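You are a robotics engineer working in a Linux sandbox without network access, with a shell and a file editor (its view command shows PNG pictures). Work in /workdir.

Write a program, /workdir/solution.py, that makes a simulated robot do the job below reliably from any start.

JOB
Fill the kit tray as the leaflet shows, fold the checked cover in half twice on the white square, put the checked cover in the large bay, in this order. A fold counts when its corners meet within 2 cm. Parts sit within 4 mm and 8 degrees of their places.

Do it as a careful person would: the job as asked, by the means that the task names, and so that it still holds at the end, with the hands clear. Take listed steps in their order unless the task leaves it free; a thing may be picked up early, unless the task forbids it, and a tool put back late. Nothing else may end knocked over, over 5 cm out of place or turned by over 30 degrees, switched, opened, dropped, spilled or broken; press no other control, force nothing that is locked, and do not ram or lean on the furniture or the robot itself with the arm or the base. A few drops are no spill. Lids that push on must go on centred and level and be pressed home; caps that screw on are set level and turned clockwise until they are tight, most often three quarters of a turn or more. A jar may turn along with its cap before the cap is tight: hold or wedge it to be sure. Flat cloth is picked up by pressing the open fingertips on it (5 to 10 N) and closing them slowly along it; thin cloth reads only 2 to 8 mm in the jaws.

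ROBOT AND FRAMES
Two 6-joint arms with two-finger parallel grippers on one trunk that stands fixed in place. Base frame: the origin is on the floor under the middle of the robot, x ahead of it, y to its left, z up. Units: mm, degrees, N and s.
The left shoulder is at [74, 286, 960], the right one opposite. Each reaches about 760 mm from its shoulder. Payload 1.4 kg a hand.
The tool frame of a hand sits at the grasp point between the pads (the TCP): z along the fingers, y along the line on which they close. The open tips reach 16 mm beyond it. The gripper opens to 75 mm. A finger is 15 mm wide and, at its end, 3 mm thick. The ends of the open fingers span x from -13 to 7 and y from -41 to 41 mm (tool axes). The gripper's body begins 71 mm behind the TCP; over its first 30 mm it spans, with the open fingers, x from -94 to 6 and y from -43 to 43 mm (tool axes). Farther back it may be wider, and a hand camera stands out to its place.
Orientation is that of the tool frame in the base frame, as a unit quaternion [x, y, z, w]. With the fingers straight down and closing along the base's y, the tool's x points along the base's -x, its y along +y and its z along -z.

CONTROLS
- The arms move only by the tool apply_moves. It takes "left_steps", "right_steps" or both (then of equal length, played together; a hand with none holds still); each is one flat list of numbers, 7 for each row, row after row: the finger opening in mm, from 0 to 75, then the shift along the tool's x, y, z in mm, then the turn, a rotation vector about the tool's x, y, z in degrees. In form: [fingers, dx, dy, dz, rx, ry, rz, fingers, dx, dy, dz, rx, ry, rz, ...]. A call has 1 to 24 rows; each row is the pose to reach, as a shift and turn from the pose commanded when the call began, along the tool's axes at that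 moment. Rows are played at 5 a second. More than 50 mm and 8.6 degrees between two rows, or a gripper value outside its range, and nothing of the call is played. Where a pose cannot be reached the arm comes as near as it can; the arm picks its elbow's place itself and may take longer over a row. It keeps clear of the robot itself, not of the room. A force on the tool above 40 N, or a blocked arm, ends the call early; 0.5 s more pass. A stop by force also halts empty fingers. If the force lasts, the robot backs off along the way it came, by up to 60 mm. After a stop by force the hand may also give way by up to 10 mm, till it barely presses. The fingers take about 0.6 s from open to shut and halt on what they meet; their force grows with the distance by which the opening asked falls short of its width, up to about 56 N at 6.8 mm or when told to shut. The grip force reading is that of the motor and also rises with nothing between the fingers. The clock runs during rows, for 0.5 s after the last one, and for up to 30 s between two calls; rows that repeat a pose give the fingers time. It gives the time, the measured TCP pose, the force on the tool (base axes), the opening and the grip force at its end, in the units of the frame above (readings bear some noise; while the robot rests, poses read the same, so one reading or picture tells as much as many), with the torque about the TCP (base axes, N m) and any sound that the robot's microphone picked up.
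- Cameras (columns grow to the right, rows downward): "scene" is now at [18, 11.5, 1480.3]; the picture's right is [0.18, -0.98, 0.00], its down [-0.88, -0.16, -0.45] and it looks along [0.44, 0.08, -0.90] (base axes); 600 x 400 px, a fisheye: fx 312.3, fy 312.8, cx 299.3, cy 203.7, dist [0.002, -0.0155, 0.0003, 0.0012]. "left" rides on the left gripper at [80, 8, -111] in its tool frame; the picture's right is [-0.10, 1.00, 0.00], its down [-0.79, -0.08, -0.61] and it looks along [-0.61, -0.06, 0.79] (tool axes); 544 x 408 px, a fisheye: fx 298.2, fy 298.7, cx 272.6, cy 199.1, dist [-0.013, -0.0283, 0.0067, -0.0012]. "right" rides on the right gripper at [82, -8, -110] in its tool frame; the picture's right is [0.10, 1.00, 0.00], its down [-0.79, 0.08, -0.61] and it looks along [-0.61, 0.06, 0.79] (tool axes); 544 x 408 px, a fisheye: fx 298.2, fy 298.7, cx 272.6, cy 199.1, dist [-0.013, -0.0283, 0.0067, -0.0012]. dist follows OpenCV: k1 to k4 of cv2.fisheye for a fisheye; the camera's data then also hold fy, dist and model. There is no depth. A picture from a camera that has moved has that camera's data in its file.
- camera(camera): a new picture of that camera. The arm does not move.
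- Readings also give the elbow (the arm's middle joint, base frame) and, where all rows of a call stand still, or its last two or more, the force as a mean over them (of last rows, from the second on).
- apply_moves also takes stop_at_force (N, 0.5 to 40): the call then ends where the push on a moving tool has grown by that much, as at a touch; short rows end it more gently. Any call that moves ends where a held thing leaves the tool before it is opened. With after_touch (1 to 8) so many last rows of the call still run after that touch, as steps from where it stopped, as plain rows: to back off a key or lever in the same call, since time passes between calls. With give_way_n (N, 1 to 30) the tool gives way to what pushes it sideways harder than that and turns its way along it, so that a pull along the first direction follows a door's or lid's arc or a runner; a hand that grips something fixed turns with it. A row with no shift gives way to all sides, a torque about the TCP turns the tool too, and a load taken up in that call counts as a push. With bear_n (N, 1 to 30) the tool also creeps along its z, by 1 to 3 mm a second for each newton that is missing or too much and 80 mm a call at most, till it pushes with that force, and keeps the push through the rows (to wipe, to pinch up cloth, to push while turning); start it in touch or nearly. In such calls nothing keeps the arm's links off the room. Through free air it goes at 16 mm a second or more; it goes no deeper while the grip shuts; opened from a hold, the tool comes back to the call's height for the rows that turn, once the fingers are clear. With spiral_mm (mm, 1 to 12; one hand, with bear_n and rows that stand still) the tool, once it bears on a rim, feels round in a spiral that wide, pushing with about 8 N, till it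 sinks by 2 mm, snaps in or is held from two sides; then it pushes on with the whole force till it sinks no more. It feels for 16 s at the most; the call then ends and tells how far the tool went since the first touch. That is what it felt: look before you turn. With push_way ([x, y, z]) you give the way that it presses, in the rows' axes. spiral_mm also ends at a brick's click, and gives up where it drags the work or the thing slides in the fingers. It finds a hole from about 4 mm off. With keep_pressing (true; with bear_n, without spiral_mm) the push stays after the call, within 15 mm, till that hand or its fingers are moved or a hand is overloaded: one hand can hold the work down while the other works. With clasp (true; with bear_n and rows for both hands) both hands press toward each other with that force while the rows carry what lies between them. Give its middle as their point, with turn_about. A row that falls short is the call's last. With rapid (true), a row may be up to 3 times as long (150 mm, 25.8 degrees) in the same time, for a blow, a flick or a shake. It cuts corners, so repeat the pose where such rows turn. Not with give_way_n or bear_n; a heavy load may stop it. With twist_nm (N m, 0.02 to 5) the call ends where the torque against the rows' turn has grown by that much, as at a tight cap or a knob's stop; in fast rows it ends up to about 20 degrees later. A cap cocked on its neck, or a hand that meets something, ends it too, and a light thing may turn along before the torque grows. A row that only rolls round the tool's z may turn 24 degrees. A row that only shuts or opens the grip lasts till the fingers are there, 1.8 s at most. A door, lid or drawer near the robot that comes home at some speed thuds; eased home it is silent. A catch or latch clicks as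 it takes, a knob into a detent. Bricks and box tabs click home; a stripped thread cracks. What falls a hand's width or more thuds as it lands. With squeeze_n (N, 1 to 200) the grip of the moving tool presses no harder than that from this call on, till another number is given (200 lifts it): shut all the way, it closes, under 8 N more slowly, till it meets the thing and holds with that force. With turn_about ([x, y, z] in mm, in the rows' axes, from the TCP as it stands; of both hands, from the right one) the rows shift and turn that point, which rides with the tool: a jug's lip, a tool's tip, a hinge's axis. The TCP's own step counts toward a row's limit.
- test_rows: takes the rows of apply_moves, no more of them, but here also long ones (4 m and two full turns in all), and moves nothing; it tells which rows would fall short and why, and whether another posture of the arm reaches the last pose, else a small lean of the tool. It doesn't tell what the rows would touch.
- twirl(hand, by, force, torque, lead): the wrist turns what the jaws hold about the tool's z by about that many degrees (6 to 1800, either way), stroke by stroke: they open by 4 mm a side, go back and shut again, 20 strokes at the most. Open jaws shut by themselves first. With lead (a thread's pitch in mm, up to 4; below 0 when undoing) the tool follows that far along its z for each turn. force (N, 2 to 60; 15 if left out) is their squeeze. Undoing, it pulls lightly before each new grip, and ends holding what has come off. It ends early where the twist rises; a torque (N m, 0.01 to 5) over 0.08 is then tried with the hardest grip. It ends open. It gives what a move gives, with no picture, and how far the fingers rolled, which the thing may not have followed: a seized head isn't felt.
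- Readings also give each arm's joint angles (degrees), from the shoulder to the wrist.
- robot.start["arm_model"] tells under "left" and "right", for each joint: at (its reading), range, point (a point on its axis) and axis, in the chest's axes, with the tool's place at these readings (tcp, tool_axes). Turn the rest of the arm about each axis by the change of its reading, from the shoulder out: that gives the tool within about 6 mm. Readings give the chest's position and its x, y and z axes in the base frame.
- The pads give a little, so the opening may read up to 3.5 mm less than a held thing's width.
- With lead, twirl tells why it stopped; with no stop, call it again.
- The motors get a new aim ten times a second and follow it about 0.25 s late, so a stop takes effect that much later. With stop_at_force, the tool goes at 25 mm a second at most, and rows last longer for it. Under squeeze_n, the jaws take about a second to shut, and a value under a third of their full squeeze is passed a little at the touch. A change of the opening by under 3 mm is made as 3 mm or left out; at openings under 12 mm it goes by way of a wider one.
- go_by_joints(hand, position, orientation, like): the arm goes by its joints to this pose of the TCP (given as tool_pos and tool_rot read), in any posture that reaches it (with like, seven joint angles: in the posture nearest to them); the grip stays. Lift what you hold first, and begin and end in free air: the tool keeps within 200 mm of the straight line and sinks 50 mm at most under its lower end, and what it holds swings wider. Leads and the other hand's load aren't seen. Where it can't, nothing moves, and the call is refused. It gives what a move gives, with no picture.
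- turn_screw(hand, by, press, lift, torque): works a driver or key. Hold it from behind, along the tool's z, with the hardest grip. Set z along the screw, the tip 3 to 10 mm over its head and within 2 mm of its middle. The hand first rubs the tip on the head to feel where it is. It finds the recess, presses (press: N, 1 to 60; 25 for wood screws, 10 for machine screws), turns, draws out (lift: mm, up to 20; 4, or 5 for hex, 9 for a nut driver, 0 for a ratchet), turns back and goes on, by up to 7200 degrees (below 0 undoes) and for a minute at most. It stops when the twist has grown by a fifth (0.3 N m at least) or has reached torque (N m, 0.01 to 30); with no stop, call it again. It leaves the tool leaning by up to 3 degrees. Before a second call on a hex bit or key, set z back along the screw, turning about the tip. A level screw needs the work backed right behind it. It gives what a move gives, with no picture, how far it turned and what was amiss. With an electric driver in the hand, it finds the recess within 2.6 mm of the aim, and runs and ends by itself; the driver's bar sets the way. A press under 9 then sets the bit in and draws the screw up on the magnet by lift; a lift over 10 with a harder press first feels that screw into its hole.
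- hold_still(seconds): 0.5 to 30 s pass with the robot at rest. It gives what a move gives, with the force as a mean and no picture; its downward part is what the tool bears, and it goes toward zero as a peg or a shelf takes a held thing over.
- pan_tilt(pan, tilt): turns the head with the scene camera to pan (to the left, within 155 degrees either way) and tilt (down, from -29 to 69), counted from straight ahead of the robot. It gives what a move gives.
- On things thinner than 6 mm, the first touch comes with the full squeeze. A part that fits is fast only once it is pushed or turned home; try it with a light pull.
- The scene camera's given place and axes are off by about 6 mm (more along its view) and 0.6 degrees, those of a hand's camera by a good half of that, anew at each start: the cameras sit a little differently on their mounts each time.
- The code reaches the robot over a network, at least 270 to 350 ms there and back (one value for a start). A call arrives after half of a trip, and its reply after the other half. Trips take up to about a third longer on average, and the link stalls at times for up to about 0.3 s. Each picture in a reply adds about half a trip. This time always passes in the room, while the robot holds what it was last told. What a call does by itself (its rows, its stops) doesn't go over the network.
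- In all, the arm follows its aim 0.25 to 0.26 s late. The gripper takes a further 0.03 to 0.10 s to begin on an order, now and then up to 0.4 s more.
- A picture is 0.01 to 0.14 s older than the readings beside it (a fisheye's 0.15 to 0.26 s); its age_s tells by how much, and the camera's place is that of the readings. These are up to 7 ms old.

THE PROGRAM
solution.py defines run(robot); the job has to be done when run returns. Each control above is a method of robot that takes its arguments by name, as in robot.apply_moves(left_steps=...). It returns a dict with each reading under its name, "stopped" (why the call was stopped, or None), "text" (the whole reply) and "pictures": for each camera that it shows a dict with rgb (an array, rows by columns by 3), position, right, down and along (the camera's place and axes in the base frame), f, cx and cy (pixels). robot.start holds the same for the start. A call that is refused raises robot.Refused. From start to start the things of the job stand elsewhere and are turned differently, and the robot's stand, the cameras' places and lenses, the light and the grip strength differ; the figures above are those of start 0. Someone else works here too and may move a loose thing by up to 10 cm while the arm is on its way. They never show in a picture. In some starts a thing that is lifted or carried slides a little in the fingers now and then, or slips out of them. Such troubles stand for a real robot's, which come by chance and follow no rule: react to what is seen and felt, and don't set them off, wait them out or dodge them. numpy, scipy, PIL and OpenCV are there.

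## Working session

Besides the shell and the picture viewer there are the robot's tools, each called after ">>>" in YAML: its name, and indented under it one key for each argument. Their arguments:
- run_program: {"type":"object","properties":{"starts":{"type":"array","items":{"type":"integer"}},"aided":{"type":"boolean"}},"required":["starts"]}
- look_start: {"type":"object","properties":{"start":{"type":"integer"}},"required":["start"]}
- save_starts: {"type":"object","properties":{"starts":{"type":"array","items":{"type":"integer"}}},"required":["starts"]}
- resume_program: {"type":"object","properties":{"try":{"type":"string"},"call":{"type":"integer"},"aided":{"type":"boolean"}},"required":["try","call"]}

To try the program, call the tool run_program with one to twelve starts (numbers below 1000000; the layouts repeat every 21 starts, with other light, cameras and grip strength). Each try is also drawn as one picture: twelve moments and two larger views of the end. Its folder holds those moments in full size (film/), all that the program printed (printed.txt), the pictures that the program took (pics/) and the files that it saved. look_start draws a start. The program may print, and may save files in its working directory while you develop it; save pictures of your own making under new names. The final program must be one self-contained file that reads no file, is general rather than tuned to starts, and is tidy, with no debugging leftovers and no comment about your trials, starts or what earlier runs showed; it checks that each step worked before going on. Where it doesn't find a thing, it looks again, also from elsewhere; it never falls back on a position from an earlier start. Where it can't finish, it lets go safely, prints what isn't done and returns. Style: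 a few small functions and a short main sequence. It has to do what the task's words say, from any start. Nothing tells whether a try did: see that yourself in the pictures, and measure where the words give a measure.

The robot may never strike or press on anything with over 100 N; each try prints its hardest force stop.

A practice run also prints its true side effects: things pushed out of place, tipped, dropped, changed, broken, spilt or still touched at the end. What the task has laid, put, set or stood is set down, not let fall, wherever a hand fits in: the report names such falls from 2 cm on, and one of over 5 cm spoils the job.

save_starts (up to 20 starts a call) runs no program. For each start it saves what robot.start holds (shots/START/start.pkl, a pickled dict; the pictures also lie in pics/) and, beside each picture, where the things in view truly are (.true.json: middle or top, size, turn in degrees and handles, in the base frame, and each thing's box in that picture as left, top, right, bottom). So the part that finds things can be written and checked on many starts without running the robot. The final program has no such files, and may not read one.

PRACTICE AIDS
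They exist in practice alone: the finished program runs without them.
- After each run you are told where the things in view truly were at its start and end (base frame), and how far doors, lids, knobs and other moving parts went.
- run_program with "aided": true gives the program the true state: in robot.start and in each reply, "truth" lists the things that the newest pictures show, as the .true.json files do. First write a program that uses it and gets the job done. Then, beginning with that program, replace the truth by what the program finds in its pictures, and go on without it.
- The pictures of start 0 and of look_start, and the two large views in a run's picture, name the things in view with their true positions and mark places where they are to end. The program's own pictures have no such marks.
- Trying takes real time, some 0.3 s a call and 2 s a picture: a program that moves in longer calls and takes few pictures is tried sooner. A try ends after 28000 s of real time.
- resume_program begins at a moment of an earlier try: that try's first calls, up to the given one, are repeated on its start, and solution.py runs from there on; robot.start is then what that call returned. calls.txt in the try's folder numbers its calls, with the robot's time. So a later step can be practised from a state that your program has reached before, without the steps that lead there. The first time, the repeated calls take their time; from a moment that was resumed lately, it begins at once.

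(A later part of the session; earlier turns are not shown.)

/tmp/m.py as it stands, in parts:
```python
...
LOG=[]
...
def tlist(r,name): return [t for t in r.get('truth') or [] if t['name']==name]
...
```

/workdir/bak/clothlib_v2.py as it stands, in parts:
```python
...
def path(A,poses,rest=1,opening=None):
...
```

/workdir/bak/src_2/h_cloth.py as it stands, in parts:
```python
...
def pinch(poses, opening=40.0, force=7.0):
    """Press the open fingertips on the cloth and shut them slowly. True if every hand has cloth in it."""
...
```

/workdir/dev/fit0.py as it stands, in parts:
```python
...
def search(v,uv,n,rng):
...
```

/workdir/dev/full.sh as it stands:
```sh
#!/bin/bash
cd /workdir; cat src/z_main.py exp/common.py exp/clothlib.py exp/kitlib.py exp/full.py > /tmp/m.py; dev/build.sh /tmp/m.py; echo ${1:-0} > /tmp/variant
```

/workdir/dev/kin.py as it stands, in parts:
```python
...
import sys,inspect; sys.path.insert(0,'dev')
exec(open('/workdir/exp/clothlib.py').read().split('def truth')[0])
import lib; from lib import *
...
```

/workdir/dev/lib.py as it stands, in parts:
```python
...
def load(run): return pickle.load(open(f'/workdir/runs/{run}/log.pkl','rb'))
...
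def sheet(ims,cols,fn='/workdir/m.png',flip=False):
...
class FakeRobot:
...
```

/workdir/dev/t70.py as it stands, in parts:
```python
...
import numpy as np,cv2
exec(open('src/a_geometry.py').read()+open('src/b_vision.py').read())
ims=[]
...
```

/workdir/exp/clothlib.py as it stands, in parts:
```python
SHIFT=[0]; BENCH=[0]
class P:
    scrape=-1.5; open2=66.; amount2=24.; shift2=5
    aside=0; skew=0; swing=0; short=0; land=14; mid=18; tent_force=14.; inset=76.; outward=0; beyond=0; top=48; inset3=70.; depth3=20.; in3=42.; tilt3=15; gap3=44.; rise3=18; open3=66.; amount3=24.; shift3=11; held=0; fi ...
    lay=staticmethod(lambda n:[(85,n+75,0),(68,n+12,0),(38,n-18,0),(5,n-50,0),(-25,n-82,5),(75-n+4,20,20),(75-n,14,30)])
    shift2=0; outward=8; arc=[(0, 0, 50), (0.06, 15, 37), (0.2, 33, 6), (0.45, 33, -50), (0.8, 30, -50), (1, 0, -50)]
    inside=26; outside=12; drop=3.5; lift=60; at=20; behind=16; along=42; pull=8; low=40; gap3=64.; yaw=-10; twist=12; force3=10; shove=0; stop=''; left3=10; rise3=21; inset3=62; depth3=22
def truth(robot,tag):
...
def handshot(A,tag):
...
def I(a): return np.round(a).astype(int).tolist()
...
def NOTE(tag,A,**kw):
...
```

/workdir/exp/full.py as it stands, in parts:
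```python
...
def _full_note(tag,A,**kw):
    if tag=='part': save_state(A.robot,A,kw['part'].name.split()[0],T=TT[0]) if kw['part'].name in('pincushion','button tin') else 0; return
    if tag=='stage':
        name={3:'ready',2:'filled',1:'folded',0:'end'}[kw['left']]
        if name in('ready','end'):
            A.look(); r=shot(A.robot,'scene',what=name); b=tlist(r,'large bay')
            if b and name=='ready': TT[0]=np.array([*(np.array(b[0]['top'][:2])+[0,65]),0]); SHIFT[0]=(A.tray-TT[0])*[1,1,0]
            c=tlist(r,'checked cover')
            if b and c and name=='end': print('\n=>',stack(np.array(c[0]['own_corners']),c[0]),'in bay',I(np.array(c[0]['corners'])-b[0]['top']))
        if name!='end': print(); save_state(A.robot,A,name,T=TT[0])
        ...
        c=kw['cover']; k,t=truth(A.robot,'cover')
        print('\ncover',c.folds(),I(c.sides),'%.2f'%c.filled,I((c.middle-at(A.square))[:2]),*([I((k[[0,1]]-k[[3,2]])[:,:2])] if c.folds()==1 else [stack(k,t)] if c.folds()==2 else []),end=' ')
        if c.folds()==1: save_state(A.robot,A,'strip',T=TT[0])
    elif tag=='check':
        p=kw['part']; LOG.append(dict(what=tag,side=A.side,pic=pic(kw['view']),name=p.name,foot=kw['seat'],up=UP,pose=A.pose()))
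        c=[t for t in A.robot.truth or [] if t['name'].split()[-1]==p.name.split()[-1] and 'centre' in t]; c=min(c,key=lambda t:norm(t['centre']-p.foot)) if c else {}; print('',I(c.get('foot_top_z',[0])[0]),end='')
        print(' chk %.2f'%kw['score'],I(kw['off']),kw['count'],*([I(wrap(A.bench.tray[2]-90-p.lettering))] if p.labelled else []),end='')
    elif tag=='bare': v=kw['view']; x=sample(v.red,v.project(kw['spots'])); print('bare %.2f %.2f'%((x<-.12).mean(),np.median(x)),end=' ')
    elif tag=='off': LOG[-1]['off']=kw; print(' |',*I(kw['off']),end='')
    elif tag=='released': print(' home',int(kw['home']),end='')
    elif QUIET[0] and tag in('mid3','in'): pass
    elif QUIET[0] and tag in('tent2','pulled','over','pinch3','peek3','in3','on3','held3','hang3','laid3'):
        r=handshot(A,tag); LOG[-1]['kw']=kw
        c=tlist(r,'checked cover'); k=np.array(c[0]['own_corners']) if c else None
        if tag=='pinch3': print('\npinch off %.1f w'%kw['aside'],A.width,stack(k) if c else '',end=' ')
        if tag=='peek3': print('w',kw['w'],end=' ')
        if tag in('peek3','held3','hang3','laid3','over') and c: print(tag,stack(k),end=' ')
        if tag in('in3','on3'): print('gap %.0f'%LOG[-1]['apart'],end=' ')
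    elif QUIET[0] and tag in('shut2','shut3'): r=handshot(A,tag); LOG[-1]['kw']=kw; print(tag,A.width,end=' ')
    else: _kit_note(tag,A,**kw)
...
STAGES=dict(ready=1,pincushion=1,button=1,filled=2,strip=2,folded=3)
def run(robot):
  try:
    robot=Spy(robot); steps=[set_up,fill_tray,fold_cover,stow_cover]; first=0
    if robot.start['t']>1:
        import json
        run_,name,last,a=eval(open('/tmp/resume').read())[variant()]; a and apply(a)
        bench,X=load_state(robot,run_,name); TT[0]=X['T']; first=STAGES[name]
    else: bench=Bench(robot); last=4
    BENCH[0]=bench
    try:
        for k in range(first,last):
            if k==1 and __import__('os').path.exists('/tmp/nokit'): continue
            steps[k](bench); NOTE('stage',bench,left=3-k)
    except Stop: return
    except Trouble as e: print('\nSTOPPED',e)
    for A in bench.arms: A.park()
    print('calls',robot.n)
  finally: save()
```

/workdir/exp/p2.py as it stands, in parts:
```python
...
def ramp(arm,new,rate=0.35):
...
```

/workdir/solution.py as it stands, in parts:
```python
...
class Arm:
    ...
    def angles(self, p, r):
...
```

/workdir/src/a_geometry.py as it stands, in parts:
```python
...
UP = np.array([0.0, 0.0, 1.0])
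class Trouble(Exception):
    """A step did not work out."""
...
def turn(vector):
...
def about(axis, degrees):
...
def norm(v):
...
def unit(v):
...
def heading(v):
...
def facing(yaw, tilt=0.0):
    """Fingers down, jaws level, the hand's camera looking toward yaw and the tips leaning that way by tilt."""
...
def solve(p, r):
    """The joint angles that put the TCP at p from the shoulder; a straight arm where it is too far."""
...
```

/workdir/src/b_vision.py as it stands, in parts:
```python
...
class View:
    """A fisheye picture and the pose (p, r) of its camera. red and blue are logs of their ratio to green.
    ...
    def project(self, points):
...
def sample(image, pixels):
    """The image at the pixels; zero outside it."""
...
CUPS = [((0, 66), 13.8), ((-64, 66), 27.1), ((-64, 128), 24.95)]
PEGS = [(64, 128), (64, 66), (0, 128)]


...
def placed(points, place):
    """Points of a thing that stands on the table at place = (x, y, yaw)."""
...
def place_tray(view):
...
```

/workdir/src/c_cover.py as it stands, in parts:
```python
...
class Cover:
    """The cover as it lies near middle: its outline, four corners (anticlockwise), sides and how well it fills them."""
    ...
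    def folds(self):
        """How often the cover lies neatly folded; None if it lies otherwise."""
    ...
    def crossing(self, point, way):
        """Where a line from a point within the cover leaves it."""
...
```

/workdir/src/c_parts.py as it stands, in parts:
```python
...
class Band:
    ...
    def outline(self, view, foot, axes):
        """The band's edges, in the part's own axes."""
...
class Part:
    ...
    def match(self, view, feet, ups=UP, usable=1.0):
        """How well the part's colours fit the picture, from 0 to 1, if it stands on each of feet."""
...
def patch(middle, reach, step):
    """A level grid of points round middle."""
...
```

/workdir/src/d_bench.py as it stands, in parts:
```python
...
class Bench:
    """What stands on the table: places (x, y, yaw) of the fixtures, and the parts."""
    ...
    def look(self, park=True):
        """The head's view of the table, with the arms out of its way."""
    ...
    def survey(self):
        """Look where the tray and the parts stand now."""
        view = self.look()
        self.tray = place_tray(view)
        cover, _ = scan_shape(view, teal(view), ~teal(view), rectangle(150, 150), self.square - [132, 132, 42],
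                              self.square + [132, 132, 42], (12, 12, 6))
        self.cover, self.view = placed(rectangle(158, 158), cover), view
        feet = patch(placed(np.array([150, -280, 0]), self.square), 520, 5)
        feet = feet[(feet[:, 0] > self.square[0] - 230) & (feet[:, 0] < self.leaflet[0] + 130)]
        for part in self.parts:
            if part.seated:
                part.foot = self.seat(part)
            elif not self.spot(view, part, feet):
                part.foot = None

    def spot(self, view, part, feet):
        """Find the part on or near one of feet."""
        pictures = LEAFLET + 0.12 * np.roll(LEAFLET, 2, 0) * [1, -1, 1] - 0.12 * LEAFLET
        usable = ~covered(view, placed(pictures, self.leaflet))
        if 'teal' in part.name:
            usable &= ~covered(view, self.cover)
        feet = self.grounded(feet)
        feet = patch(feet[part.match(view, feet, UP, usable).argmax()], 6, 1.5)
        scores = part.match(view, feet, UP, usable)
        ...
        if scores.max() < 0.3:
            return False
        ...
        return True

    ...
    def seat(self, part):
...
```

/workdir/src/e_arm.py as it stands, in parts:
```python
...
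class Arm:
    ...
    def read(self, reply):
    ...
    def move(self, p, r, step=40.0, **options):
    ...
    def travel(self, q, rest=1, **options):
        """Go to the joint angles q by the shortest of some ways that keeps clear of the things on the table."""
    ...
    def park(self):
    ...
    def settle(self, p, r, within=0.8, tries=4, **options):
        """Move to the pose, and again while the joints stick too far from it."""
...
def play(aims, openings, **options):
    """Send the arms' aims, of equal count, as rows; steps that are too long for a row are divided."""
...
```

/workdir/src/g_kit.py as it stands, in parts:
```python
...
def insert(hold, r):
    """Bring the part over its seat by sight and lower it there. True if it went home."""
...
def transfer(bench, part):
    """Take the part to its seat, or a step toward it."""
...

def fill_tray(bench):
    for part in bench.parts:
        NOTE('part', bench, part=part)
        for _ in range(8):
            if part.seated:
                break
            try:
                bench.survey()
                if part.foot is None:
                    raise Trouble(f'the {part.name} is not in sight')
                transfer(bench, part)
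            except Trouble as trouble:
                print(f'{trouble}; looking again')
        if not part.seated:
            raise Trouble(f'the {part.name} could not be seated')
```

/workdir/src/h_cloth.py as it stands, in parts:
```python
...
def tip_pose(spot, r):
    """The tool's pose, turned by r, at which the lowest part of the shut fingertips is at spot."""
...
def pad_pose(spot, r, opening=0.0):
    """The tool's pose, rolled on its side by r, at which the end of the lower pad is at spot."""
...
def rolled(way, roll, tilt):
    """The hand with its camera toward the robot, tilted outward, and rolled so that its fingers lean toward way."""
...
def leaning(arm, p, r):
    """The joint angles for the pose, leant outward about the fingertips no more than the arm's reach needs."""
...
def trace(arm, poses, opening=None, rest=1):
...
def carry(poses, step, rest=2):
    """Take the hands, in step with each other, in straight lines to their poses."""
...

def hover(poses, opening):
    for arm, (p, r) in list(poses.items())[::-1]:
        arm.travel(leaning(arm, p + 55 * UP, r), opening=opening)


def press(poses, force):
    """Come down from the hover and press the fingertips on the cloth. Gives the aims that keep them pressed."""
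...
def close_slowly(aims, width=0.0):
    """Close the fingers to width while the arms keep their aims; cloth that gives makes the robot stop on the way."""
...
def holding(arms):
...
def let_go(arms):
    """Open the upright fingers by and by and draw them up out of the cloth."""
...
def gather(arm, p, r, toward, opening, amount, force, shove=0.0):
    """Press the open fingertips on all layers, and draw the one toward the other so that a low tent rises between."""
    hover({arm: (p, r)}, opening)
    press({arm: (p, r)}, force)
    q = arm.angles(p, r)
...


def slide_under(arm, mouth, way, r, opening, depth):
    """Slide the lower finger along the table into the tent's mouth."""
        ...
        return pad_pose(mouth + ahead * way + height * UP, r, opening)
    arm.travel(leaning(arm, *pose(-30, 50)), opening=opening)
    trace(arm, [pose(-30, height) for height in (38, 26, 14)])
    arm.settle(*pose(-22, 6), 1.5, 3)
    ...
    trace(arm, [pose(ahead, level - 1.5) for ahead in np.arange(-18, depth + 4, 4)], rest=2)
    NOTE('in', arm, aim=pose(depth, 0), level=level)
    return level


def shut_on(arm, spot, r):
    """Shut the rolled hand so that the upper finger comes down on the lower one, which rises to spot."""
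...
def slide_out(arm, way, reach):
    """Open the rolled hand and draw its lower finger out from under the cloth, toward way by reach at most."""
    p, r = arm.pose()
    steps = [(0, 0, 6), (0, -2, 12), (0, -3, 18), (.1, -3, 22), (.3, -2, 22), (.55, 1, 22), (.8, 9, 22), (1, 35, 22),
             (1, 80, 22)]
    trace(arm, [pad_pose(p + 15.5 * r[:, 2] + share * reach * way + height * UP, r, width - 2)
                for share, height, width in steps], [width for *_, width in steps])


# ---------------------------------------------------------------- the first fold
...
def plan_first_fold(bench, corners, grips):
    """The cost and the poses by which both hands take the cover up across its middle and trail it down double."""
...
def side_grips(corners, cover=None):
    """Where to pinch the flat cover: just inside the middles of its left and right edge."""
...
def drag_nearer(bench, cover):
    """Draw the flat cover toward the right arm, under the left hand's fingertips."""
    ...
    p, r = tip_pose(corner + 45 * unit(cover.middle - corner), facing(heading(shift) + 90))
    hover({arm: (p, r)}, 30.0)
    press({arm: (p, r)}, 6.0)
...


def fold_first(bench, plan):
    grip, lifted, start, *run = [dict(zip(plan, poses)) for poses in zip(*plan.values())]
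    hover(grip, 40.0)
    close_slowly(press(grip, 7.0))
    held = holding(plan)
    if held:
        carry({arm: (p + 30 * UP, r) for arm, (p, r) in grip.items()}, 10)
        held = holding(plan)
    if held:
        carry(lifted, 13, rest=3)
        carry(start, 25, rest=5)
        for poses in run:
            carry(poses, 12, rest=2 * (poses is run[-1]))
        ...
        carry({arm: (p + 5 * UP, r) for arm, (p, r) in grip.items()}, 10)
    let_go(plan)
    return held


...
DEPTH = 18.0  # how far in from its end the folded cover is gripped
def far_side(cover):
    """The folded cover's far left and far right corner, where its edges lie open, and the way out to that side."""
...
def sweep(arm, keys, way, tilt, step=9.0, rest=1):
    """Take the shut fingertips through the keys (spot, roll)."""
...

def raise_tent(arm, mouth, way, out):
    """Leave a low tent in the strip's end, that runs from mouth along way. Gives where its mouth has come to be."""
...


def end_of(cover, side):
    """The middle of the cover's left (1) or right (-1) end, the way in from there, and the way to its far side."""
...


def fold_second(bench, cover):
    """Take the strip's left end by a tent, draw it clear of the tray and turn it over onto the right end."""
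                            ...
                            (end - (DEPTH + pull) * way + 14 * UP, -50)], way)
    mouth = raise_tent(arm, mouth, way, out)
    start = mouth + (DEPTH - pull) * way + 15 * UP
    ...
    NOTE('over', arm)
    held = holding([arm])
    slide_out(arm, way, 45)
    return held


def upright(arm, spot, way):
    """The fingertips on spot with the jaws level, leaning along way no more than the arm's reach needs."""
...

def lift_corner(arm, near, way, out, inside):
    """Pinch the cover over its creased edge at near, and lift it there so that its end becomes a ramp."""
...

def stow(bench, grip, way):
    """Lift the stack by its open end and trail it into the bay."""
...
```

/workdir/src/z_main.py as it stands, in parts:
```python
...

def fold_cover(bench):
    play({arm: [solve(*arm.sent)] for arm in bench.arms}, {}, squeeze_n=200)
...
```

```bash
cd /workdir; python3 - <<'E'
s=open('src/h_cloth.py').read()
def rep(a,b,n=1):
    global s
    assert s.count(a)==n,(a,s.count(a))
    s=s.replace(a,b)
rep('''def hover(poses, opening):
    for arm, (p, r) in list(poses.items())[::-1]:
        arm.travel(leaning(arm, p + 55 * UP, r), opening=opening)
''','''def hover(cover, poses, opening):
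    """Bring the open hands over their poses, and see that the cover is still there."""
    for arm, (p, r) in list(poses.items())[::-1]:
        arm.travel(leaning(arm, p + 55 * UP, r), opening=opening)
    if cover.moved(arm.bench.look(park=False)):
        raise Trouble('the cover has been moved')
''')
rep("    hover({arm: (p, r)}, opening)\n    press({arm: (p, r)}, force)","    press({arm: (p, r)}, force)")
rep("hover({arm: (p, r)}, 30.0)","hover(cover, {arm: (p, r)}, 30.0)")
rep("def fold_first(bench, plan):","def fold_first(cover, plan):")
rep("hover(grip, 40.0)","hover(cover, grip, 40.0)")
rep("""    held = holding(plan)
    if held:
        carry({arm: (p + 30""","""    held = holding(plan)
    NOTE('shut1', list(plan)[0], w=[arm.width for arm in plan])
    if held:
        carry({arm: (p + 30""")
rep("""    arm.travel(leaning(arm, *pose(-30, 50)), opening=opening)
""","")
rep("""    NOTE('in', arm, aim=pose(depth, 0), level=level)
    return level
""","")
i=s.index("def raise_tent("); j=s.index("def end_of(")
s=s[:i]+'''def raise_tent(arm, cover, mouth, way, out):
    """Leave a low tent in the strip's end, that runs from mouth along way. Gives where its mouth has come to be."""
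    p, r = upright(arm, mouth + DEPTH * way + 2 * UP, way)
    hover(cover, {arm: (p, r)}, 66.0)
    aside = gather(arm, p, r, -out, 66.0, 24.0, 14.0)
    arm.move(p + aside + 9 * UP, r, rest=2)
    trace(arm, [(p + aside + height * UP, r) for height in (12, 20, 35, 55, 80)])
    return mouth + aside + P.shift2 * out


def bare(arm, origin, way, out, aheads, asides):
    """Whether the hand's camera sees no cloth on the table so far ahead of origin and so far aside."""
    view, spots = arm.look(), origin + np.outer(aheads, way) + np.outer(asides, out)[:, None]
    NOTE('bare', arm, view=view, spots=spots)
    return (sample(view.red, view.project(spots)) < -0.12).mean() < 0.3


'''+s[j:]
i=s.index("    mouth = raise_tent("); j=s.index("def upright(")
s=s[:i]+'''    mouth = raise_tent(arm, cover, mouth, way, out)
    hand, grip = rolled(way, 60, tilt), mouth + DEPTH * way
    NOTE('tent2', arm, tilt=tilt, mouth=mouth)
    arm.travel(leaning(arm, *pad_pose(mouth - 30 * way + 50 * UP, hand, 40.0)), opening=40.0)
    span = (far_side(Cover(bench.look(park=False), bench.square))[0] - mouth) @ out + P.span
    slide_under(arm, mouth, way, hand, 40.0, DEPTH)
    shut_on(arm, grip + 15 * UP, hand)
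    NOTE('shut2', arm)
    sweep(arm, [(grip + 15 * UP, 60), (grip + 30 * UP, 60)], way, tilt, rest=2)
    if not (holding([arm]) and bare(arm, mouth, way, out, range(2, 13, 2), range(-5, 16, 4))):
        sweep(arm, [(grip + 30 * UP, 60), (grip + 12 * UP, 60)], way, tilt)
        slide_out(arm, -way, 45)
        raise Trouble('the end of the cover is not in the hand')
    start = grip - pull * way + 30 * UP
    sweep(arm, [(grip + 30 * UP, 60), (start, 50)], way, tilt, rest=2)
    _, corner, out = far_side(Cover(bench.look(park=False), bench.square))
    goal = corner - span * out + P.short * np.cross(UP, out) + P.land * UP
    NOTE('pulled', arm, goal=goal, start=start, span=span, corner=corner)
    sweep(arm, [(start + share * (goal - start) + height * UP + aside * out, roll) for share, height, aside, roll in P.arc],
          way, tilt)
    NOTE('over', arm)
    slide_out(arm, way, 45)


'''+s[j:]
i=s.index("def lift_corner("); j=s.index("def stow(")
s=s[:i]+'''def lift_corner(arm, cover, near, way, out, inside):
    """Pinch the cover over its creased edge at near, and lift it there so that its end becomes a ramp.

    Gives the hand's pose at the pinch."""
    opening = inside + 12
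    p, r = tip_pose(near + (inside - opening / 2) * out + 1.5 * UP, facing(heading(-way), 25))
    r = turn(np.cross(out, UP) * np.degrees(P.drop / opening)) @ r
    hover(cover, {arm: (p, r)}, opening)
    aside = gather(arm, p, r, out, opening, opening + 8, P.force3, P.shove)
    NOTE('pinch3', arm, aside=aside @ out - opening / 2)
    p = p + aside
    trace(arm, [(p + height * UP, r) for height in np.arange(4, P.lift + 1, 8)], rest=2)
    return p, r


def take_stack(bench, cover, extra):
    """The left hand lifts the stack's near right corner; the right one goes under its open end there and grips it.

    Gives where it grips, and the way in."""
    helper, arm = bench.arms
    mouth, way, out = end_of(cover, -1)
    inset = P.at + extra / 2
    near = cover.crossing(cover.crossing(mouth + 40 * way - 45 * out, -way) + inset * way, -out)
    p, r = lift_corner(helper, cover, near, way, out, P.inside + extra)
    mouth = near + (p + 15.5 * r[:, 2] - near) @ out * out - inset * way

    def pose(ahead, aside, height, twist=P.twist):
        hand = rolled(way, 60 - twist / 4, 0) @ about(2, twist)
        return pad_pose(mouth + ahead * way + aside * out + height * UP, hand, P.gap3)
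    arm.travel(leaning(arm, *pose(-40, 40, 65)), opening=P.gap3)
    arm.move(*pose(-40, 40, 25), rest=3)
    NOTE('peek3', arm, mouth=mouth, way=way, out=out, w=helper.width)
    if not (holding([helper]) and bare(arm, mouth + inset * way, way, out, range(-15, 11, 5), range(-5, 21, 5))):
        trace(helper, [(p + height * UP, r) for height in np.arange(P.lift, 5, -6)], rest=2)
        let_go([helper])
        raise Trouble('not all layers of the cover came up')
    arm.settle(*pose(-20, P.behind, 9), 1.5, 2)
    trace(arm, [pose(ahead, P.behind, 7) for ahead in np.arange(-16, P.depth3 + 2, 4)], rest=2)
    NOTE('in3', arm)
    carry({helper: (p - P.pull * out + P.low * UP, r), arm: pose(P.depth3, P.along, 12, 0)}, 4)
    NOTE('on3', arm)
    grip = mouth + P.depth3 * way + P.along * out
    shut_on(arm, grip + P.rise3 * UP, rolled(way, 60, 0))
    NOTE('held3', arm)
    let_go([helper])
    helper.park()
    return grip, way


'''+s[j:]
rep("""    held = holding([arm])
    p, r = arm.pose()
    steps = [(0, 0, 6), (0, 0, 12)""","""    p, r = arm.pose()
    steps = [(0, 0, 6), (0, 0, 12)""")
rep("""[width for *_, width in steps])
    return held
""","""[width for *_, width in steps])
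""")
rep("""    let_go(plan)
    return held
""","""    let_go(plan)
""")
open('src/h_cloth.py','w').write(s)

s=open('src/c_cover.py').read()
s+='''
    def moved(self, view):
        """Whether cloth shows now just outside the outline."""
        outside = self.outline + 16 * unit(self.outline - self.middle) + 2 * UP
        return (sample(view.red, view.project(outside[None])) < -0.19).mean() > 0.08
'''
open('src/c_cover.py','w').write(s)

s=open('src/z_main.py').read()
i=s.index("def fold_cover("); j=s.index("def run(")
s=s[:i]+'''def keep_trying(step, tries, failure):
    """Repeat a step, which looks at how things stand and acts on it, until it finds nothing left to do."""
    for count in range(tries):
        try:
            if step(count):
                return
        except Trouble as trouble:
            print(f'{trouble}; looking again')
    raise Trouble(failure)


def fold_cover(bench):
    def step(_):
        cover = Cover(bench.look(), bench.square)
        NOTE('cover', bench, cover=cover)
        if cover.folds() == 1:
            fold_second(bench, cover)
        elif cover.folds() == 0:
            plan = plan_first_fold(bench, cover.corners, side_grips(cover.corners, cover))[1]
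            fold_first(cover, plan) if plan else drag_nearer(bench, cover)
        return cover.folds() == 2
    play({arm: [solve(*arm.sent)] for arm in bench.arms}, {}, squeeze_n=200)
    keep_trying(step, 8, 'the cover does not lie folded twice')


def stow_cover(bench):
    def step(count):
        view = bench.look()
        bench.tray, cover = place_tray(view), Cover(view, (bench.square + bench.tray) / 2)
        if norm(cover.middle - placed(BAY, bench.tray)) < 40:
            return True
        if cover.folds() == 2:
            stow(bench, *take_stack(bench, cover, (0, 8, 4, 12)[count % 4]))
        return False
    keep_trying(step, 6, 'the cover does not lie in the bay')


'''+s[j:]
open('src/z_main.py','w').write(s)
s=open('src/b_vision.py').read()
s=s.replace("PEGS = [(64, 128), (64, 66), (0, 128)]","PEGS = [(64, 128), (64, 66), (0, 128)]\nBAY = np.array([0.0, -65.0, 0.0])")
open('src/b_vision.py','w').write(s)

s=open('exp/clothlib.py').read()
s=s.replace("force3=10; shove=0;","force3=7; shove=2; span=5; short=15;")
s=s.replace("arc=[(0, 0, 50), (0.06, 15, 37), (0.2, 33, 6), (0.45, 33, -50), (0.8, 30, -50), (1, 0, -50)]","arc=[(0, 0, 0, 50), (0.06, 2, 0, 37), (0.2, 21, 2, 6), (0.45, 25, 5, -50), (0.8, 27, 10, -50), (.95, 7, 6, -50), (1, 0, 0, -50)]")
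open('exp/clothlib.py','w').write(s)
s=open('exp/full.py').read()
s=s.replace("    elif tag=='off':","    elif tag=='shut1': print('shut1',kw['w'],end=' ')\n    elif tag=='off':")
s=s.replace("        if tag=='peek3': print('w'","        if tag=='pulled': print('span %.0f'%kw['span'],'corner err',I((kw['corner']-k[[1,2]]-SHIFT[0])[:,:2]) if c else '',end=' ')\n        if tag=='over' and c: print('over k-tip',I((k+SHIFT[0]-A.pose()[0]-15.5*A.pose()[1][:,2])[[0,3,2]]),end=' '); return\n        if tag=='peek3': print('w'")
open('exp/full.py','w').write(s)
E
cat > dev/t80.py <<'E'
import sys; sys.path.insert(0,'dev')
from lib import *
S=pickle.load(open('runs/128_start7/state_filled.pkl','rb'))
b=Bench(FakeRobot()); b.__dict__.update(S['bench'])
for l in load('128_start7'):
    if l['side']=='scene' and l.get('what') in('cover','end','ready'):
        v=View(l['pic']); v.p,v.r=v.p+b.head_error[:3],turn(b.head_error[3:])@v.r
        print(l['what'],[round(float(p.match(v,patch(b.seat(p),4,2)).max()),2) for p in b.parts])
        c=Cover(v,(b.square+b.tray)/2); print(c.sides,c.filled,c.middle-placed(BAY,b.tray),c.moved(v))
E
python3 dev/t80.py
```

```text
cover [0.49, 0.61, 0.6, 0.51, 0.25, 0.7]
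[304.88 312.78] 0.9162048240393785 [ 89.4  443.51   0.  ] False
cover [0.48, 0.62, 0.61, 0.5, 0.26, 0.7]
[149.17 306.01] 0.8675316079944989 [ 35.31 454.75   0.  ] False
cover [0.5, 0.63, 0.6, 0.48, 0.26, 0.68]
[156.35 157.24] 0.887881819971528 [ 21.93 450.46   0.  ] False
end [0.51, 0.62, 0.61, 0.51, 0.26, 0.7]
[136.94 164.71] 0.743420948116213 [ -0.63 -19.46   0.  ] False
```

```bash
cd /workdir; python3 - <<'E'
s=open('src/d_bench.py').read()
a=s[s.index("        feet = patch(placed(np.array([150, -280, 0])"):s.index("    def spot(")]
s=s.replace(a,'''        for part in self.parts:
            part.seated = part.seated and part.match(view, patch(self.seat(part), 4, 2)).max() > 0.1
            if part.seated:
                part.foot = self.seat(part)
            elif not self.spot(view, part, self.ground()):
                part.foot = None

    def ground(self):
        """Points all over the table where parts may stand."""
        feet = patch(placed(np.array([150, -280, 0]), self.square), 520, 5)
        return feet[(feet[:, 0] > self.square[0] - 230) & (feet[:, 0] < self.leaflet[0] + 130)]

''')
open('src/d_bench.py','w').write(s)
s=open('src/g_kit.py').read()
i=s.index("def fill_tray(")
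s=s[:i]+'''def search(bench, part):
    """Look for a part that the head does not see, with the hands' cameras."""
    for arm, yaw in product(bench.arms[::-1], (0, 35, -35)):
        q = arm.angles(arm.base + about(2, yaw) @ [330, 0, 20], facing(yaw, 15))
        arm.travel(q, rest=3)
        found = bench.spot(arm.look(), part, bench.ground())
        arm.park()
        if found:
            return
    raise Trouble(f'the {part.name} is not in sight')
'''
open('src/g_kit.py','w').write(s)
s=open('src/z_main.py').read()
s=s.replace('''def fold_cover(''','''def fill_tray(bench):
    def step(_):
        bench.survey()
        part = next((part for part in bench.parts if not part.seated), None)
        if part:
            NOTE('part', bench, part=part)
            if part.foot is None:
                search(bench, part)
            transfer(bench, part)
        return part is None
    keep_trying(step, 26, 'not all parts are in their seats')


def fold_cover(''')
s=s.replace('''    for count in range(tries):
        try:
            if step(count):
                return
        except Trouble as trouble:
            print(f'{trouble}; looking again')
    raise Trouble(failure)''','''    troubles = []
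    for count in range(tries):
        try:
            if step(count):
                return
        except Trouble as trouble:
            troubles.append(str(trouble))
            if troubles.count(troubles[-1]) > 3:
                raise
            print(f'Looking again: {trouble}.')
    raise Trouble(failure)''')
open('src/z_main.py','w').write(s)
s=open('exp/full.py').read()
s=s.replace("if kw['part'].name in('pincushion','button tin') else 0","if kw['part'].name in('pincushion',) else 0")
open('exp/full.py','w').write(s)
E
cat exp/kitlib.py; cat > /tmp/resume <<'E'
[('126_start3','ready',4,{})]
E
rm -f /tmp/nokit; dev/full.sh; python3 -m pyflakes solution.py 2>/dev/null | head
```

```text
P.squeeze=25.; P.direct=12
def pic(view): return dict(rgb=view.rgb.astype(np.uint8),position=view.p,right=view.r[:,0],down=view.r[:,1],along=view.r[:,2],f=view.focal[0],fy=view.focal[1],cx=view.centre[0],cy=view.centre[1],dist=view.dist)
_cloth_note=NOTE
def F1(a): return ' '.join('%.1f'%x for x in a)
def NOTE(tag,A,**kw):
    if tag=='spot':
        if kw['score']<.4: print(' spot',kw['part'].name,'%.2f'%kw['score'],end='')
    elif tag=='plan':
        pl=kw['plan']; print('\n'+kw['part'].name,'cost %.1f'%kw['cost'],*((pl[0].side[0],I([np.degrees(np.arccos(-pl[1][2,2])),heading(pl[1][:,1])-90,heading(pl[2][:,1])-90])) if pl else ()),end='')
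    elif tag=='look': LOG.append(dict(what=tag,side=A.side,pic=pic(kw['view']),name=kw['part'].name,foot=kw['part'].foot,pose=A.pose()))
    elif tag=='held':
        h=kw['hold']; LOG.append(dict(what=tag,side=A.side,pic=pic(kw['view']),name=h.part.name,foot=h.where()[0],up=h.where()[1],pose=A.pose(),width=A.width,tray=A.bench.tray,score=kw['score'],kept=kw['kept'],slid=kw['slid'],own=(h.foot,h.up),n=A.robot.n,truth=A.robot.truth))
        if kw['slid'][2]>1.15*kw['kept']+12: print(' SLIP',F1(kw['slid'][0]-h.foot),'%d>%d'%(kw['kept'],kw['slid'][2]),end='')
    elif tag=='tray': LOG[-1]['trayfit']=kw
    elif tag=='off': LOG[-1]['off']=kw; print(' |',F1(kw['off']),end='')
    elif tag=='released':
        r=handshot(A,tag); LOG[-1]['name']=kw['part'].name; c=[t for t in r['truth'] if t['name'].split()[-1]==kw['part'].name.split()[-1] and 'centre' in t]; c=min(c,key=lambda t:norm(t['centre']-kw['part'].foot)) if c else {}; print(' home',kw['home'],c.get('foot_top_z',[0])[0],c.get('tilt'),end='')
    else: _cloth_note(tag,A,**kw)
1943 solution.py
```

>>> resume_program:
  try: "126_start3"
  call: 56
  aided: true

```text
start 3: the program ran to its end; ended at 1053 s after 437 calls; force stops 0; side effects: none; picture: runs/140_start3/film.png
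truly, at the start (base frame, mm): thread spool middle [481.0, -314.0, 768.0], turned 117.0 degrees; thread spool middle [351.0, -341.0, 768.0], turned -93.0 degrees; braid reel middle [497.0, -222.0, 760.0], turned -147.0 degrees; needle tube middle [494.0, 17.0, 769.0], turned -82.0 degrees; button tin middle [566.0, -44.0, 760.0], turned 125.0 degrees; pincushion middle [588.0, -196.0, 763.0], turned -35.0 degrees; checked cover middle [403.0, 288.0, 741.0], its own corners [[196.0, 367.0, 741.0], [320.0, 92.0, 742.0], [599.0, 211.0, 741.0], [475.0, 487.0, 741.0]], 100% lying open; white square top [385.0, 240.0, 740.0], turned -90.0 degrees; large bay top [325.0, -190.0, 745.0], turned -90.0 degrees; kit tray middle [325.0, -125.0, 758.0], turned -90.0 degrees; leaflet middle [727.0, 176.0, 873.0], turned -88.0 degrees
truly, at the end (base frame, mm): thread spool middle [389.0, -59.0, 773.0], turned 168.0 degrees; thread spool middle [389.0, 4.0, 773.0], turned -53.0 degrees; braid reel middle [326.0, 4.0, 765.0], turned -80.0 degrees; needle tube middle [325.0, -60.0, 774.0], turned -112.0 degrees; button tin middle [262.0, 4.0, 765.0], turned -89.0 degrees; pincushion middle [260.0, -58.0, 767.0], turned -85.0 degrees; checked cover middle [336.0, -194.0, 749.0], its own corners [[424.0, -225.0, 771.0], [388.0, -275.0, 746.0], [419.0, -257.0, 746.0], [420.0, -256.0, 765.0]], 30% lying open; white square top [385.0, 240.0, 740.0], turned -90.0 degrees; large bay top [325.0, -190.0, 745.0], turned -90.0 degrees

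pink spool cost 1.2 r [12, 0, 40] | -6 1 70 SLIP 0.5 -0.0 -1.4 97>126 | 0 -1 33 | 1 0 36 | 2 1 33 | -1 0 34 | 0 0 5 home 1 745 chk 0.77 [0, 0, 1] 156
teal spool cost 1.1 r [12, 0, 60]Looking again: the teal spool is not in the hand.

teal spool cost 1.1 r [12, 0, 60] | 0 3 71 | 0 -1 34 | 1 1 33 | 0 0 33 | 1 1 4 home 1 745 chk 0.79 [0, 0, 1] 156
needle tube cost 1.2 l [16, -30, -60] | 4 0 67 | -1 0 16 | 1 -2 3 home 1 745 chk 0.71 [0, 0, 1] 64
braid reel cost 2.1 r [8, 10, 80] | -2 0 72 | -1 0 32 | 0 0 32 | 1 1 3 home 1 745 chk 0.77 [1, 0, 1] 111 [pincushion@207]
pincushion cost 4.6 r [12, 10, -40] SLIP 1.4 -0.0 6.2 9>92 | 0 -2 61 | 1 0 15 | -1 0 15 | 0 0 16 | 1 -1 2 home 1 745 chk 0.33 [0, 0, 1] 61
button tin cost 3.6 r [24, 30, 70]
button tin cost 4.4 r [20, -10, -225] SLIP 1.1 -0.0 1.6 0>53 | -3 -2 68 | 0 2 16 | 1 0 16 | -2 -2 17 | -1 0 18 | 3 3 13 | 0 -1 15 | 0 0 16 | 1 1 3 home 1 745 chk 0.98 [1, 1, 1] 80 0
 [filled@338]
cover 0 [304, 312] 0.91 [17, 46] shut1 [2.2, 2.0] 
cover 1 [160, 308] 0.88 [-14, 24] [[3, -13], [-33, -14]]  [strip@366]shut2 2.7 bare 0.00 0.07 span 73 corner err [[30, 11], [-4, -6]] over k-tip [[69, -5, -6], [68, -21, -5], [75, -6, -12]] 
cover 2 [155, 168] 0.89 [-12, 32] [[-34, -17], [-2, 6], [-4, -14]] max 40 top 20 open 0.29 
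 [folded@399]
pinch off 6.1 w 2.5 [[-31, -21], [0, 9], [1, -12]] max 43 w 2.4 peek3 [[-31, -22], [0, 9], [1, -12]] max 44 bare 0.00 0.04 gap 20 gap 14 held3 [[-29, -17], [3, 15], [2, -8]] max 49 shut3 3.8 hang3 [[-6, 21], [11, 12], [2, 0]] max 49 laid3 [[-30, -11], [8, 33], [4, 3]] max 58 
=> [[-31, -18], [5, 32], [1, 1]] max 66 top 31 open 0.30 in bay [[86, 80, 7], [-74, 58, 8], [-64, -86, 6], [95, -66, 20]]
calls 437
```

```bash
cd /workdir; python3 - <<'E'
import sys; sys.path.insert(0,'dev')
from lib import *
ims=[]
for l in load('140_start3'):
    if l['side']=='scene' and l.get('what') in('cover','end'):
        v=View(l['pic']); c=[t for t in l['truth'] if t['name']=='checked cover'][0]; print(l['what'],np.round(c['own_corners']).tolist())
        u=v.project(np.array(c['centre'])).astype(int)
        ims.append(cv2.resize(np.ascontiguousarray(cv2.copyMakeBorder(l['pic']['rgb'],200,200,200,200,0)[u[1]+120:u[1]+280,u[0]+110:u[0]+290,::-1]),None,fx=2.7,fy=2.7,interpolation=cv2.INTER_CUBIC))
sheet(ims,4)
E
sed -n '395,425p' runs/140_start3/calls.txt | cut -c1-150 | tr '\n' ';'; ls runs/140_start3/film
```

```text
cover [[196.0, 367.0, 741.0], [320.0, 92.0, 742.0], [599.0, 211.0, 741.0], [475.0, 487.0, 741.0]]
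cover [[434.0, 410.0, 741.0], [419.0, 107.0, 741.0], [452.0, 121.0, 741.0], [431.0, 423.0, 743.0]]
cover [[452.0, 216.0, 744.0], [420.0, 193.0, 741.0], [454.0, 210.0, 741.0], [450.0, 196.0, 741.0]]
end [[424.0, -225.0, 771.0], [388.0, -275.0, 746.0], [419.0, -257.0, 746.0], [420.0, -256.0, 765.0]]
395 834.7 s apply_moves;396 835.0 s camera;397 835.6 s camera;398 843.8 s apply_moves;399 845.6 s apply_moves;400 850.2 s apply_moves;401 850.5 s camera;402 852.7 s apply_moves;403 854.1 s apply_moves;404 855.5 s apply_moves;405 857.0 s apply_moves;406 858.4 s apply_moves;407 860.4 s apply_moves;408 865.6 s apply_moves;409 868.0 s apply_moves;410 871.7 s apply_moves;411 875.2 s apply_moves;412 877.2 s apply_moves;413 879.1 s apply_moves;414 883.2 s apply_moves;415 886.0 s apply_moves;416 891.7 s apply_moves;417 892.8 s apply_moves;418 898.4 s apply_moves;419 901.0 s apply_moves;420 901.4 s camera;421 901.9 s camera;422 903.3 s hold_still;423 909.2 s apply_moves;424 910.2 s apply_moves;425 910.5 s camera;00_0s.png
01_52s.png
02_138s.png
03_222s.png
04_381s.png
05_559s.png
06_743s.png
07_835s.png
08_910s.png
09_968s.png
10_1052s.png
11_1053s.png
```

View /workdir/m.png

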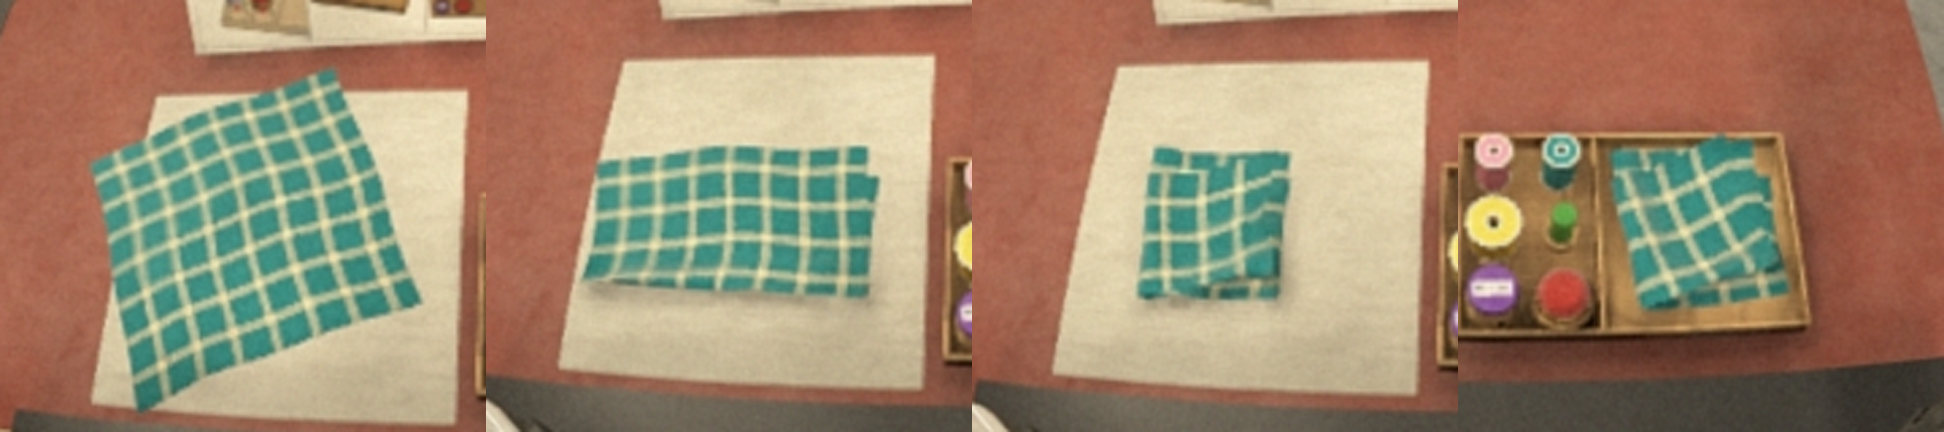

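```bash
cd /workdir; python3 - <<'E'
s=open('src/h_cloth.py').read()
s=s.replace("""    hover(cover, grip, 40.0)
    close_slowly(press(grip, 7.0))
""","""    hover(cover, grip, P.open1)
    NOTE('hover1', list(plan)[0], grip=list(grip.values()))
    aims = press(grip, P.force1)
    NOTE('pressed1', list(plan)[0], grip=list(grip.values()))
    close_slowly(aims)
""")
s=s.replace("        carry(lifted, 13, rest=3)\n","        carry(lifted, 13, rest=3)\n        NOTE('lifted1', list(plan)[0])\n")
open('src/h_cloth.py','w').write(s)
s=open('exp/clothlib.py').read()
s=s.replace("force3=7;","open1=40.; force1=7.; force3=7;")
open('exp/clothlib.py','w').write(s)
s=open('exp/full.py').read()
s=s.replace("    elif tag=='shut1': print('shut1',kw['w'],end=' ')","""    elif tag in('hover1','pressed1','shut1','lifted1'):
        for B in A.bench.arms: r=handshot(B,tag); LOG[-1]['kw']=kw
        c=tlist(r,'checked cover'); k=np.array(c[0]['own_corners'])+SHIFT[0] if c else np.zeros((4,3))
        tips=[B.pose()[0]+15.5*B.pose()[1][:,2] for B in A.bench.arms]
        print(tag,[B.width for B in A.bench.arms],'off',I([(norm(k[a]-t)-norm(k[b]-t))/2 for (a,b),t in zip(((0,3),(1,2)),tips)]),*(['level',[round(np.degrees(B.pose()[1][2,1]),1) for B in A.bench.arms],'tilt',I([np.degrees(np.arccos(-B.pose()[1][2,2])) for B in A.bench.arms]),'yaw',I([heading(B.pose()[1][:,1])-90 for B in A.bench.arms])] if tag=='pressed1' else []),end=' ')""")
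open('exp/full.py','w').write(s)
E
cat > /tmp/resume <<'E'
[('126_start3','ready',4,dict(v,stop='lifted1')) for v in (dict(),dict(open1=26.))]
E
touch /tmp/nokit; dev/full.sh; grep -nE "opening|open=|gap" exp/cloth[1-5].py | head -20
```

```text
1951 solution.py
exp/cloth1.py:16:def together(paths,openings={},rest=1,**o):
exp/cloth1.py:18:    R=play({A:a+a[-1:]*rest for A,a in aims.items()},openings,**o)
exp/cloth1.py:22:    A.travel(A.angles(p+UP*70,r),opening=w); rec(A,'free'); A.move(p+UP*8,r,step=15,rest=2); rec(A,'free')
exp/cloth1.py:41:    gap=norm(L.pose()[0]-R.pose()[0]); print('gap',gap)
exp/cloth1.py:44:    goal={L:(at((A-225,yc+gap/2),165),facing(0,0)),R:(at((A-225,yc-gap/2),165),facing(45,15))}
exp/cloth1.py:50:    goal={L:(at(mid-u*12+v*gap/2,24),facing(yaw,10)),R:(at(mid-u*12-v*gap/2,24),facing(yaw+45,33))}
exp/cloth2.py:18:    carry({A:[way(A,x,h) for x,h in [(0,5),(0,5),(0,6),(0,10),(0,25),(0,50),(0,90)]] for A in hands},openings={A:[6,12,20,24] for A in hands})
exp/cloth2.py:29:    gap=norm(pl-pr); X=max(sq[0]-160,270)
exp/cloth2.py:30:    ends={L:(np.array([X,sq[1]+gap/2]),90),R:(np.array([X,sq[1]-gap/2]),90)}
exp/cloth3.py:9:    u,w=about(2,th)[:,0],about(2,th)[:,1]; C=at((sx-15,sy-10)); gap=norm(ml-mr)/2-12
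exp/cloth3.py:10:    res=plan_holds({A:laying(p,C-70*u+d*w,-u,150) for A,p,d in((L,ml-12*v,gap),(R,mr+12*v,-gap))},[yaw,yaw]+[90+th]*3); print(desc(res,yaw))
exp/cloth3.py:13:    gl,gr=far-15*u,near+12*u; gap=norm(gl-gr); mid=(gl+gr)/2
exp/cloth3.py:15:    print('gaps',[round(gap_between(L.balls(L.angles(*a)),R.balls(R.angles(*b)))) for a,b in zip(plan[L],plan[R])])
```

>>> resume_program:
  try: "126_start3"
  call: 56
  aided: true

```text
start 3: the program ran to its end; ended at 332 s after 110 calls; force stops 0; side effects: none; picture: runs/141_start3/film.png
truly, at the start (base frame, mm): thread spool middle [481.0, -314.0, 768.0], turned 117.0 degrees; thread spool middle [351.0, -341.0, 768.0], turned -93.0 degrees; braid reel middle [497.0, -222.0, 760.0], turned -147.0 degrees; needle tube middle [494.0, 17.0, 769.0], turned -82.0 degrees; button tin middle [566.0, -44.0, 760.0], turned 125.0 degrees; pincushion middle [588.0, -196.0, 763.0], turned -35.0 degrees; checked cover middle [403.0, 288.0, 741.0], its own corners [[196.0, 367.0, 741.0], [320.0, 92.0, 742.0], [599.0, 211.0, 741.0], [475.0, 487.0, 741.0]], 100% lying open; white square top [385.0, 240.0, 740.0], turned -90.0 degrees; large bay top [325.0, -190.0, 745.0], turned -90.0 degrees; kit tray middle [325.0, -125.0, 758.0], turned -90.0 degrees; leaflet middle [727.0, 176.0, 873.0], turned -88.0 degrees
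truly, at the end (base frame, mm): thread spool middle [481.0, -314.0, 768.0], turned 117.0 degrees; thread spool middle [351.0, -341.0, 768.0], turned -93.0 degrees; braid reel middle [497.0, -222.0, 760.0], turned -147.0 degrees; needle tube middle [501.0, 10.0, 769.0], turned -87.0 degrees; button tin middle [566.0, -44.0, 760.0], turned 125.0 degrees; pincushion middle [588.0, -196.0, 763.0], turned -35.0 degrees; checked cover middle [407.0, 301.0, 743.0], its own corners [[239.0, 399.0, 741.0], [333.0, 114.0, 742.0], [595.0, 241.0, 741.0], [424.0, 486.0, 741.0]], 86% lying open; white square top [385.0, 240.0, 740.0], turned -90.0 degrees; large bay top [325.0, -190.0, 745.0], turned -90.0 degrees
{'stop': 'lifted1'}

cover 0 [303, 311] 0.91 [17, 46] hover1 [40.0, 40.0] off [-1, -5] pressed1 [40.0, 40.0] off [1, -2] level [np.float64(-0.2), np.float64(-0.4)] tilt [0, 34] yaw [-67, -259] shut1 [2.1, 0.0] off [1, -16] 
cover 0 [291, 307] 0.88 [20, 53] hover1 [40.0, 40.0] off [0, -4] pressed1 [40.0, 40.0] off [1, -2] level [np.float64(0.1), np.float64(-0.7)] tilt [0, 38] yaw [-64, -257] shut1 [2.4, 0.0] off [3, -2] 
cover 0 [295, 311] 0.82 [20, 57] hover1 [39.9, 40.0] off [6, -4] pressed1 [39.9, 40.0] off [5, 2] level [np.float64(0.1), np.float64(-2.0)] tilt [0, 35] yaw [-66, -260] shut1 [2.1, 0.0] off [8, -10] 
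cover 0 [279, 312] 0.80 [19, 58] hover1 [40.0, 39.5] off [16, 0] pressed1 [40.0, 39.5] off [17, -1] level [np.float64(-0.5), np.float64(-1.1)] tilt [0, 41] yaw [-66, -259] shut1 [2.1, 0.0] off [6, -1] 
cover None [286, 313] 0.78 [22, 60] 
cover None [286, 313] 0.79 [22, 60] 
cover None [286, 313] 0.78 [23, 60] 
cover None [286, 313] 0.79 [22, 60] 
STOPPED the cover does not lie folded twice
calls 110
```

>>> resume_program:
  try: "126_start3"
  call: 56
  aided: true

```text
start 3: the program ran to its end; ended at 318 s after 101 calls; force stops 0; side effects: ck cover is still touched; picture: runs/142_start3/film.png
truly, at the start (base frame, mm): thread spool middle [481.0, -314.0, 768.0], turned 117.0 degrees; thread spool middle [351.0, -341.0, 768.0], turned -93.0 degrees; braid reel middle [497.0, -222.0, 760.0], turned -147.0 degrees; needle tube middle [494.0, 17.0, 769.0], turned -82.0 degrees; button tin middle [566.0, -44.0, 760.0], turned 125.0 degrees; pincushion middle [588.0, -196.0, 763.0], turned -35.0 degrees; checked cover middle [403.0, 288.0, 741.0], its own corners [[196.0, 367.0, 741.0], [320.0, 92.0, 742.0], [599.0, 211.0, 741.0], [475.0, 487.0, 741.0]], 100% lying open; white square top [385.0, 240.0, 740.0], turned -90.0 degrees; large bay top [325.0, -190.0, 745.0], turned -90.0 degrees; kit tray middle [325.0, -125.0, 758.0], turned -90.0 degrees; leaflet middle [727.0, 176.0, 873.0], turned -88.0 degrees
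truly, at the end (base frame, mm): thread spool middle [481.0, -314.0, 768.0], turned 117.0 degrees; thread spool middle [351.0, -341.0, 768.0], turned -93.0 degrees; pincushion middle [588.0, -196.0, 763.0], turned -35.0 degrees; checked cover middle [412.0, 300.0, 851.0], its own corners [[348.0, 433.0, 771.0], [468.0, 159.0, 799.0], [491.0, 192.0, 769.0], [365.0, 393.0, 795.0]], 17% lying open; white square top [385.0, 240.0, 740.0], turned -90.0 degrees; leaflet middle [727.0, 176.0, 873.0], turned -88.0 degrees; kit tray middle [325.0, -125.0, 758.0], turned -90.0 degrees
{'open1': 26.0, 'stop': 'lifted1'}

cover 0 [303, 311] 0.91 [17, 46] hover1 [25.8, 25.9] off [-1, -5] pressed1 [25.8, 25.9] off [0, -2] level [np.float64(-0.2), np.float64(-0.5)] tilt [0, 35] yaw [-66, -259] shut1 [0.0, 0.0] off [-1, -14] 
cover 0 [303, 305] 0.91 [22, 51] hover1 [26.2, 26.3] off [-2, -6] pressed1 [26.2, 26.3] off [-1, -4] level [np.float64(-0.1), np.float64(-0.7)] tilt [0, 37] yaw [-65, -258] shut1 [1.3, 0.0] off [-1, -6] 
cover 0 [299, 304] 0.90 [21, 60] hover1 [26.5, 26.0] off [4, 6] pressed1 [26.5, 26.0] off [2, -3] level [np.float64(0.4), np.float64(-1.0)] tilt [0, 38] yaw [-246, -259] shut1 [2.0, 0.0] off [7, -1] 
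cover 0 [299, 304] 0.87 [23, 64] hover1 [27.0, 26.0] off [8, -10] pressed1 [25.6, 26.0] off [5, -9] level [np.float64(-0.2), np.float64(0.2)] tilt [0, 37] yaw [-249, -261] shut1 [2.4, 2.5] off [19, -19] lifted1 [2.2, 2.2] off [13, -16]
```

```bash
cd /workdir; python3 dev/show.py 141_start3,142_start3 'l:hover1,r:hover1,l:pressed1,r:pressed1,l:shut1,r:shut1,l:lifted1,r:lifted1' 4
```

```text
(no output)
```

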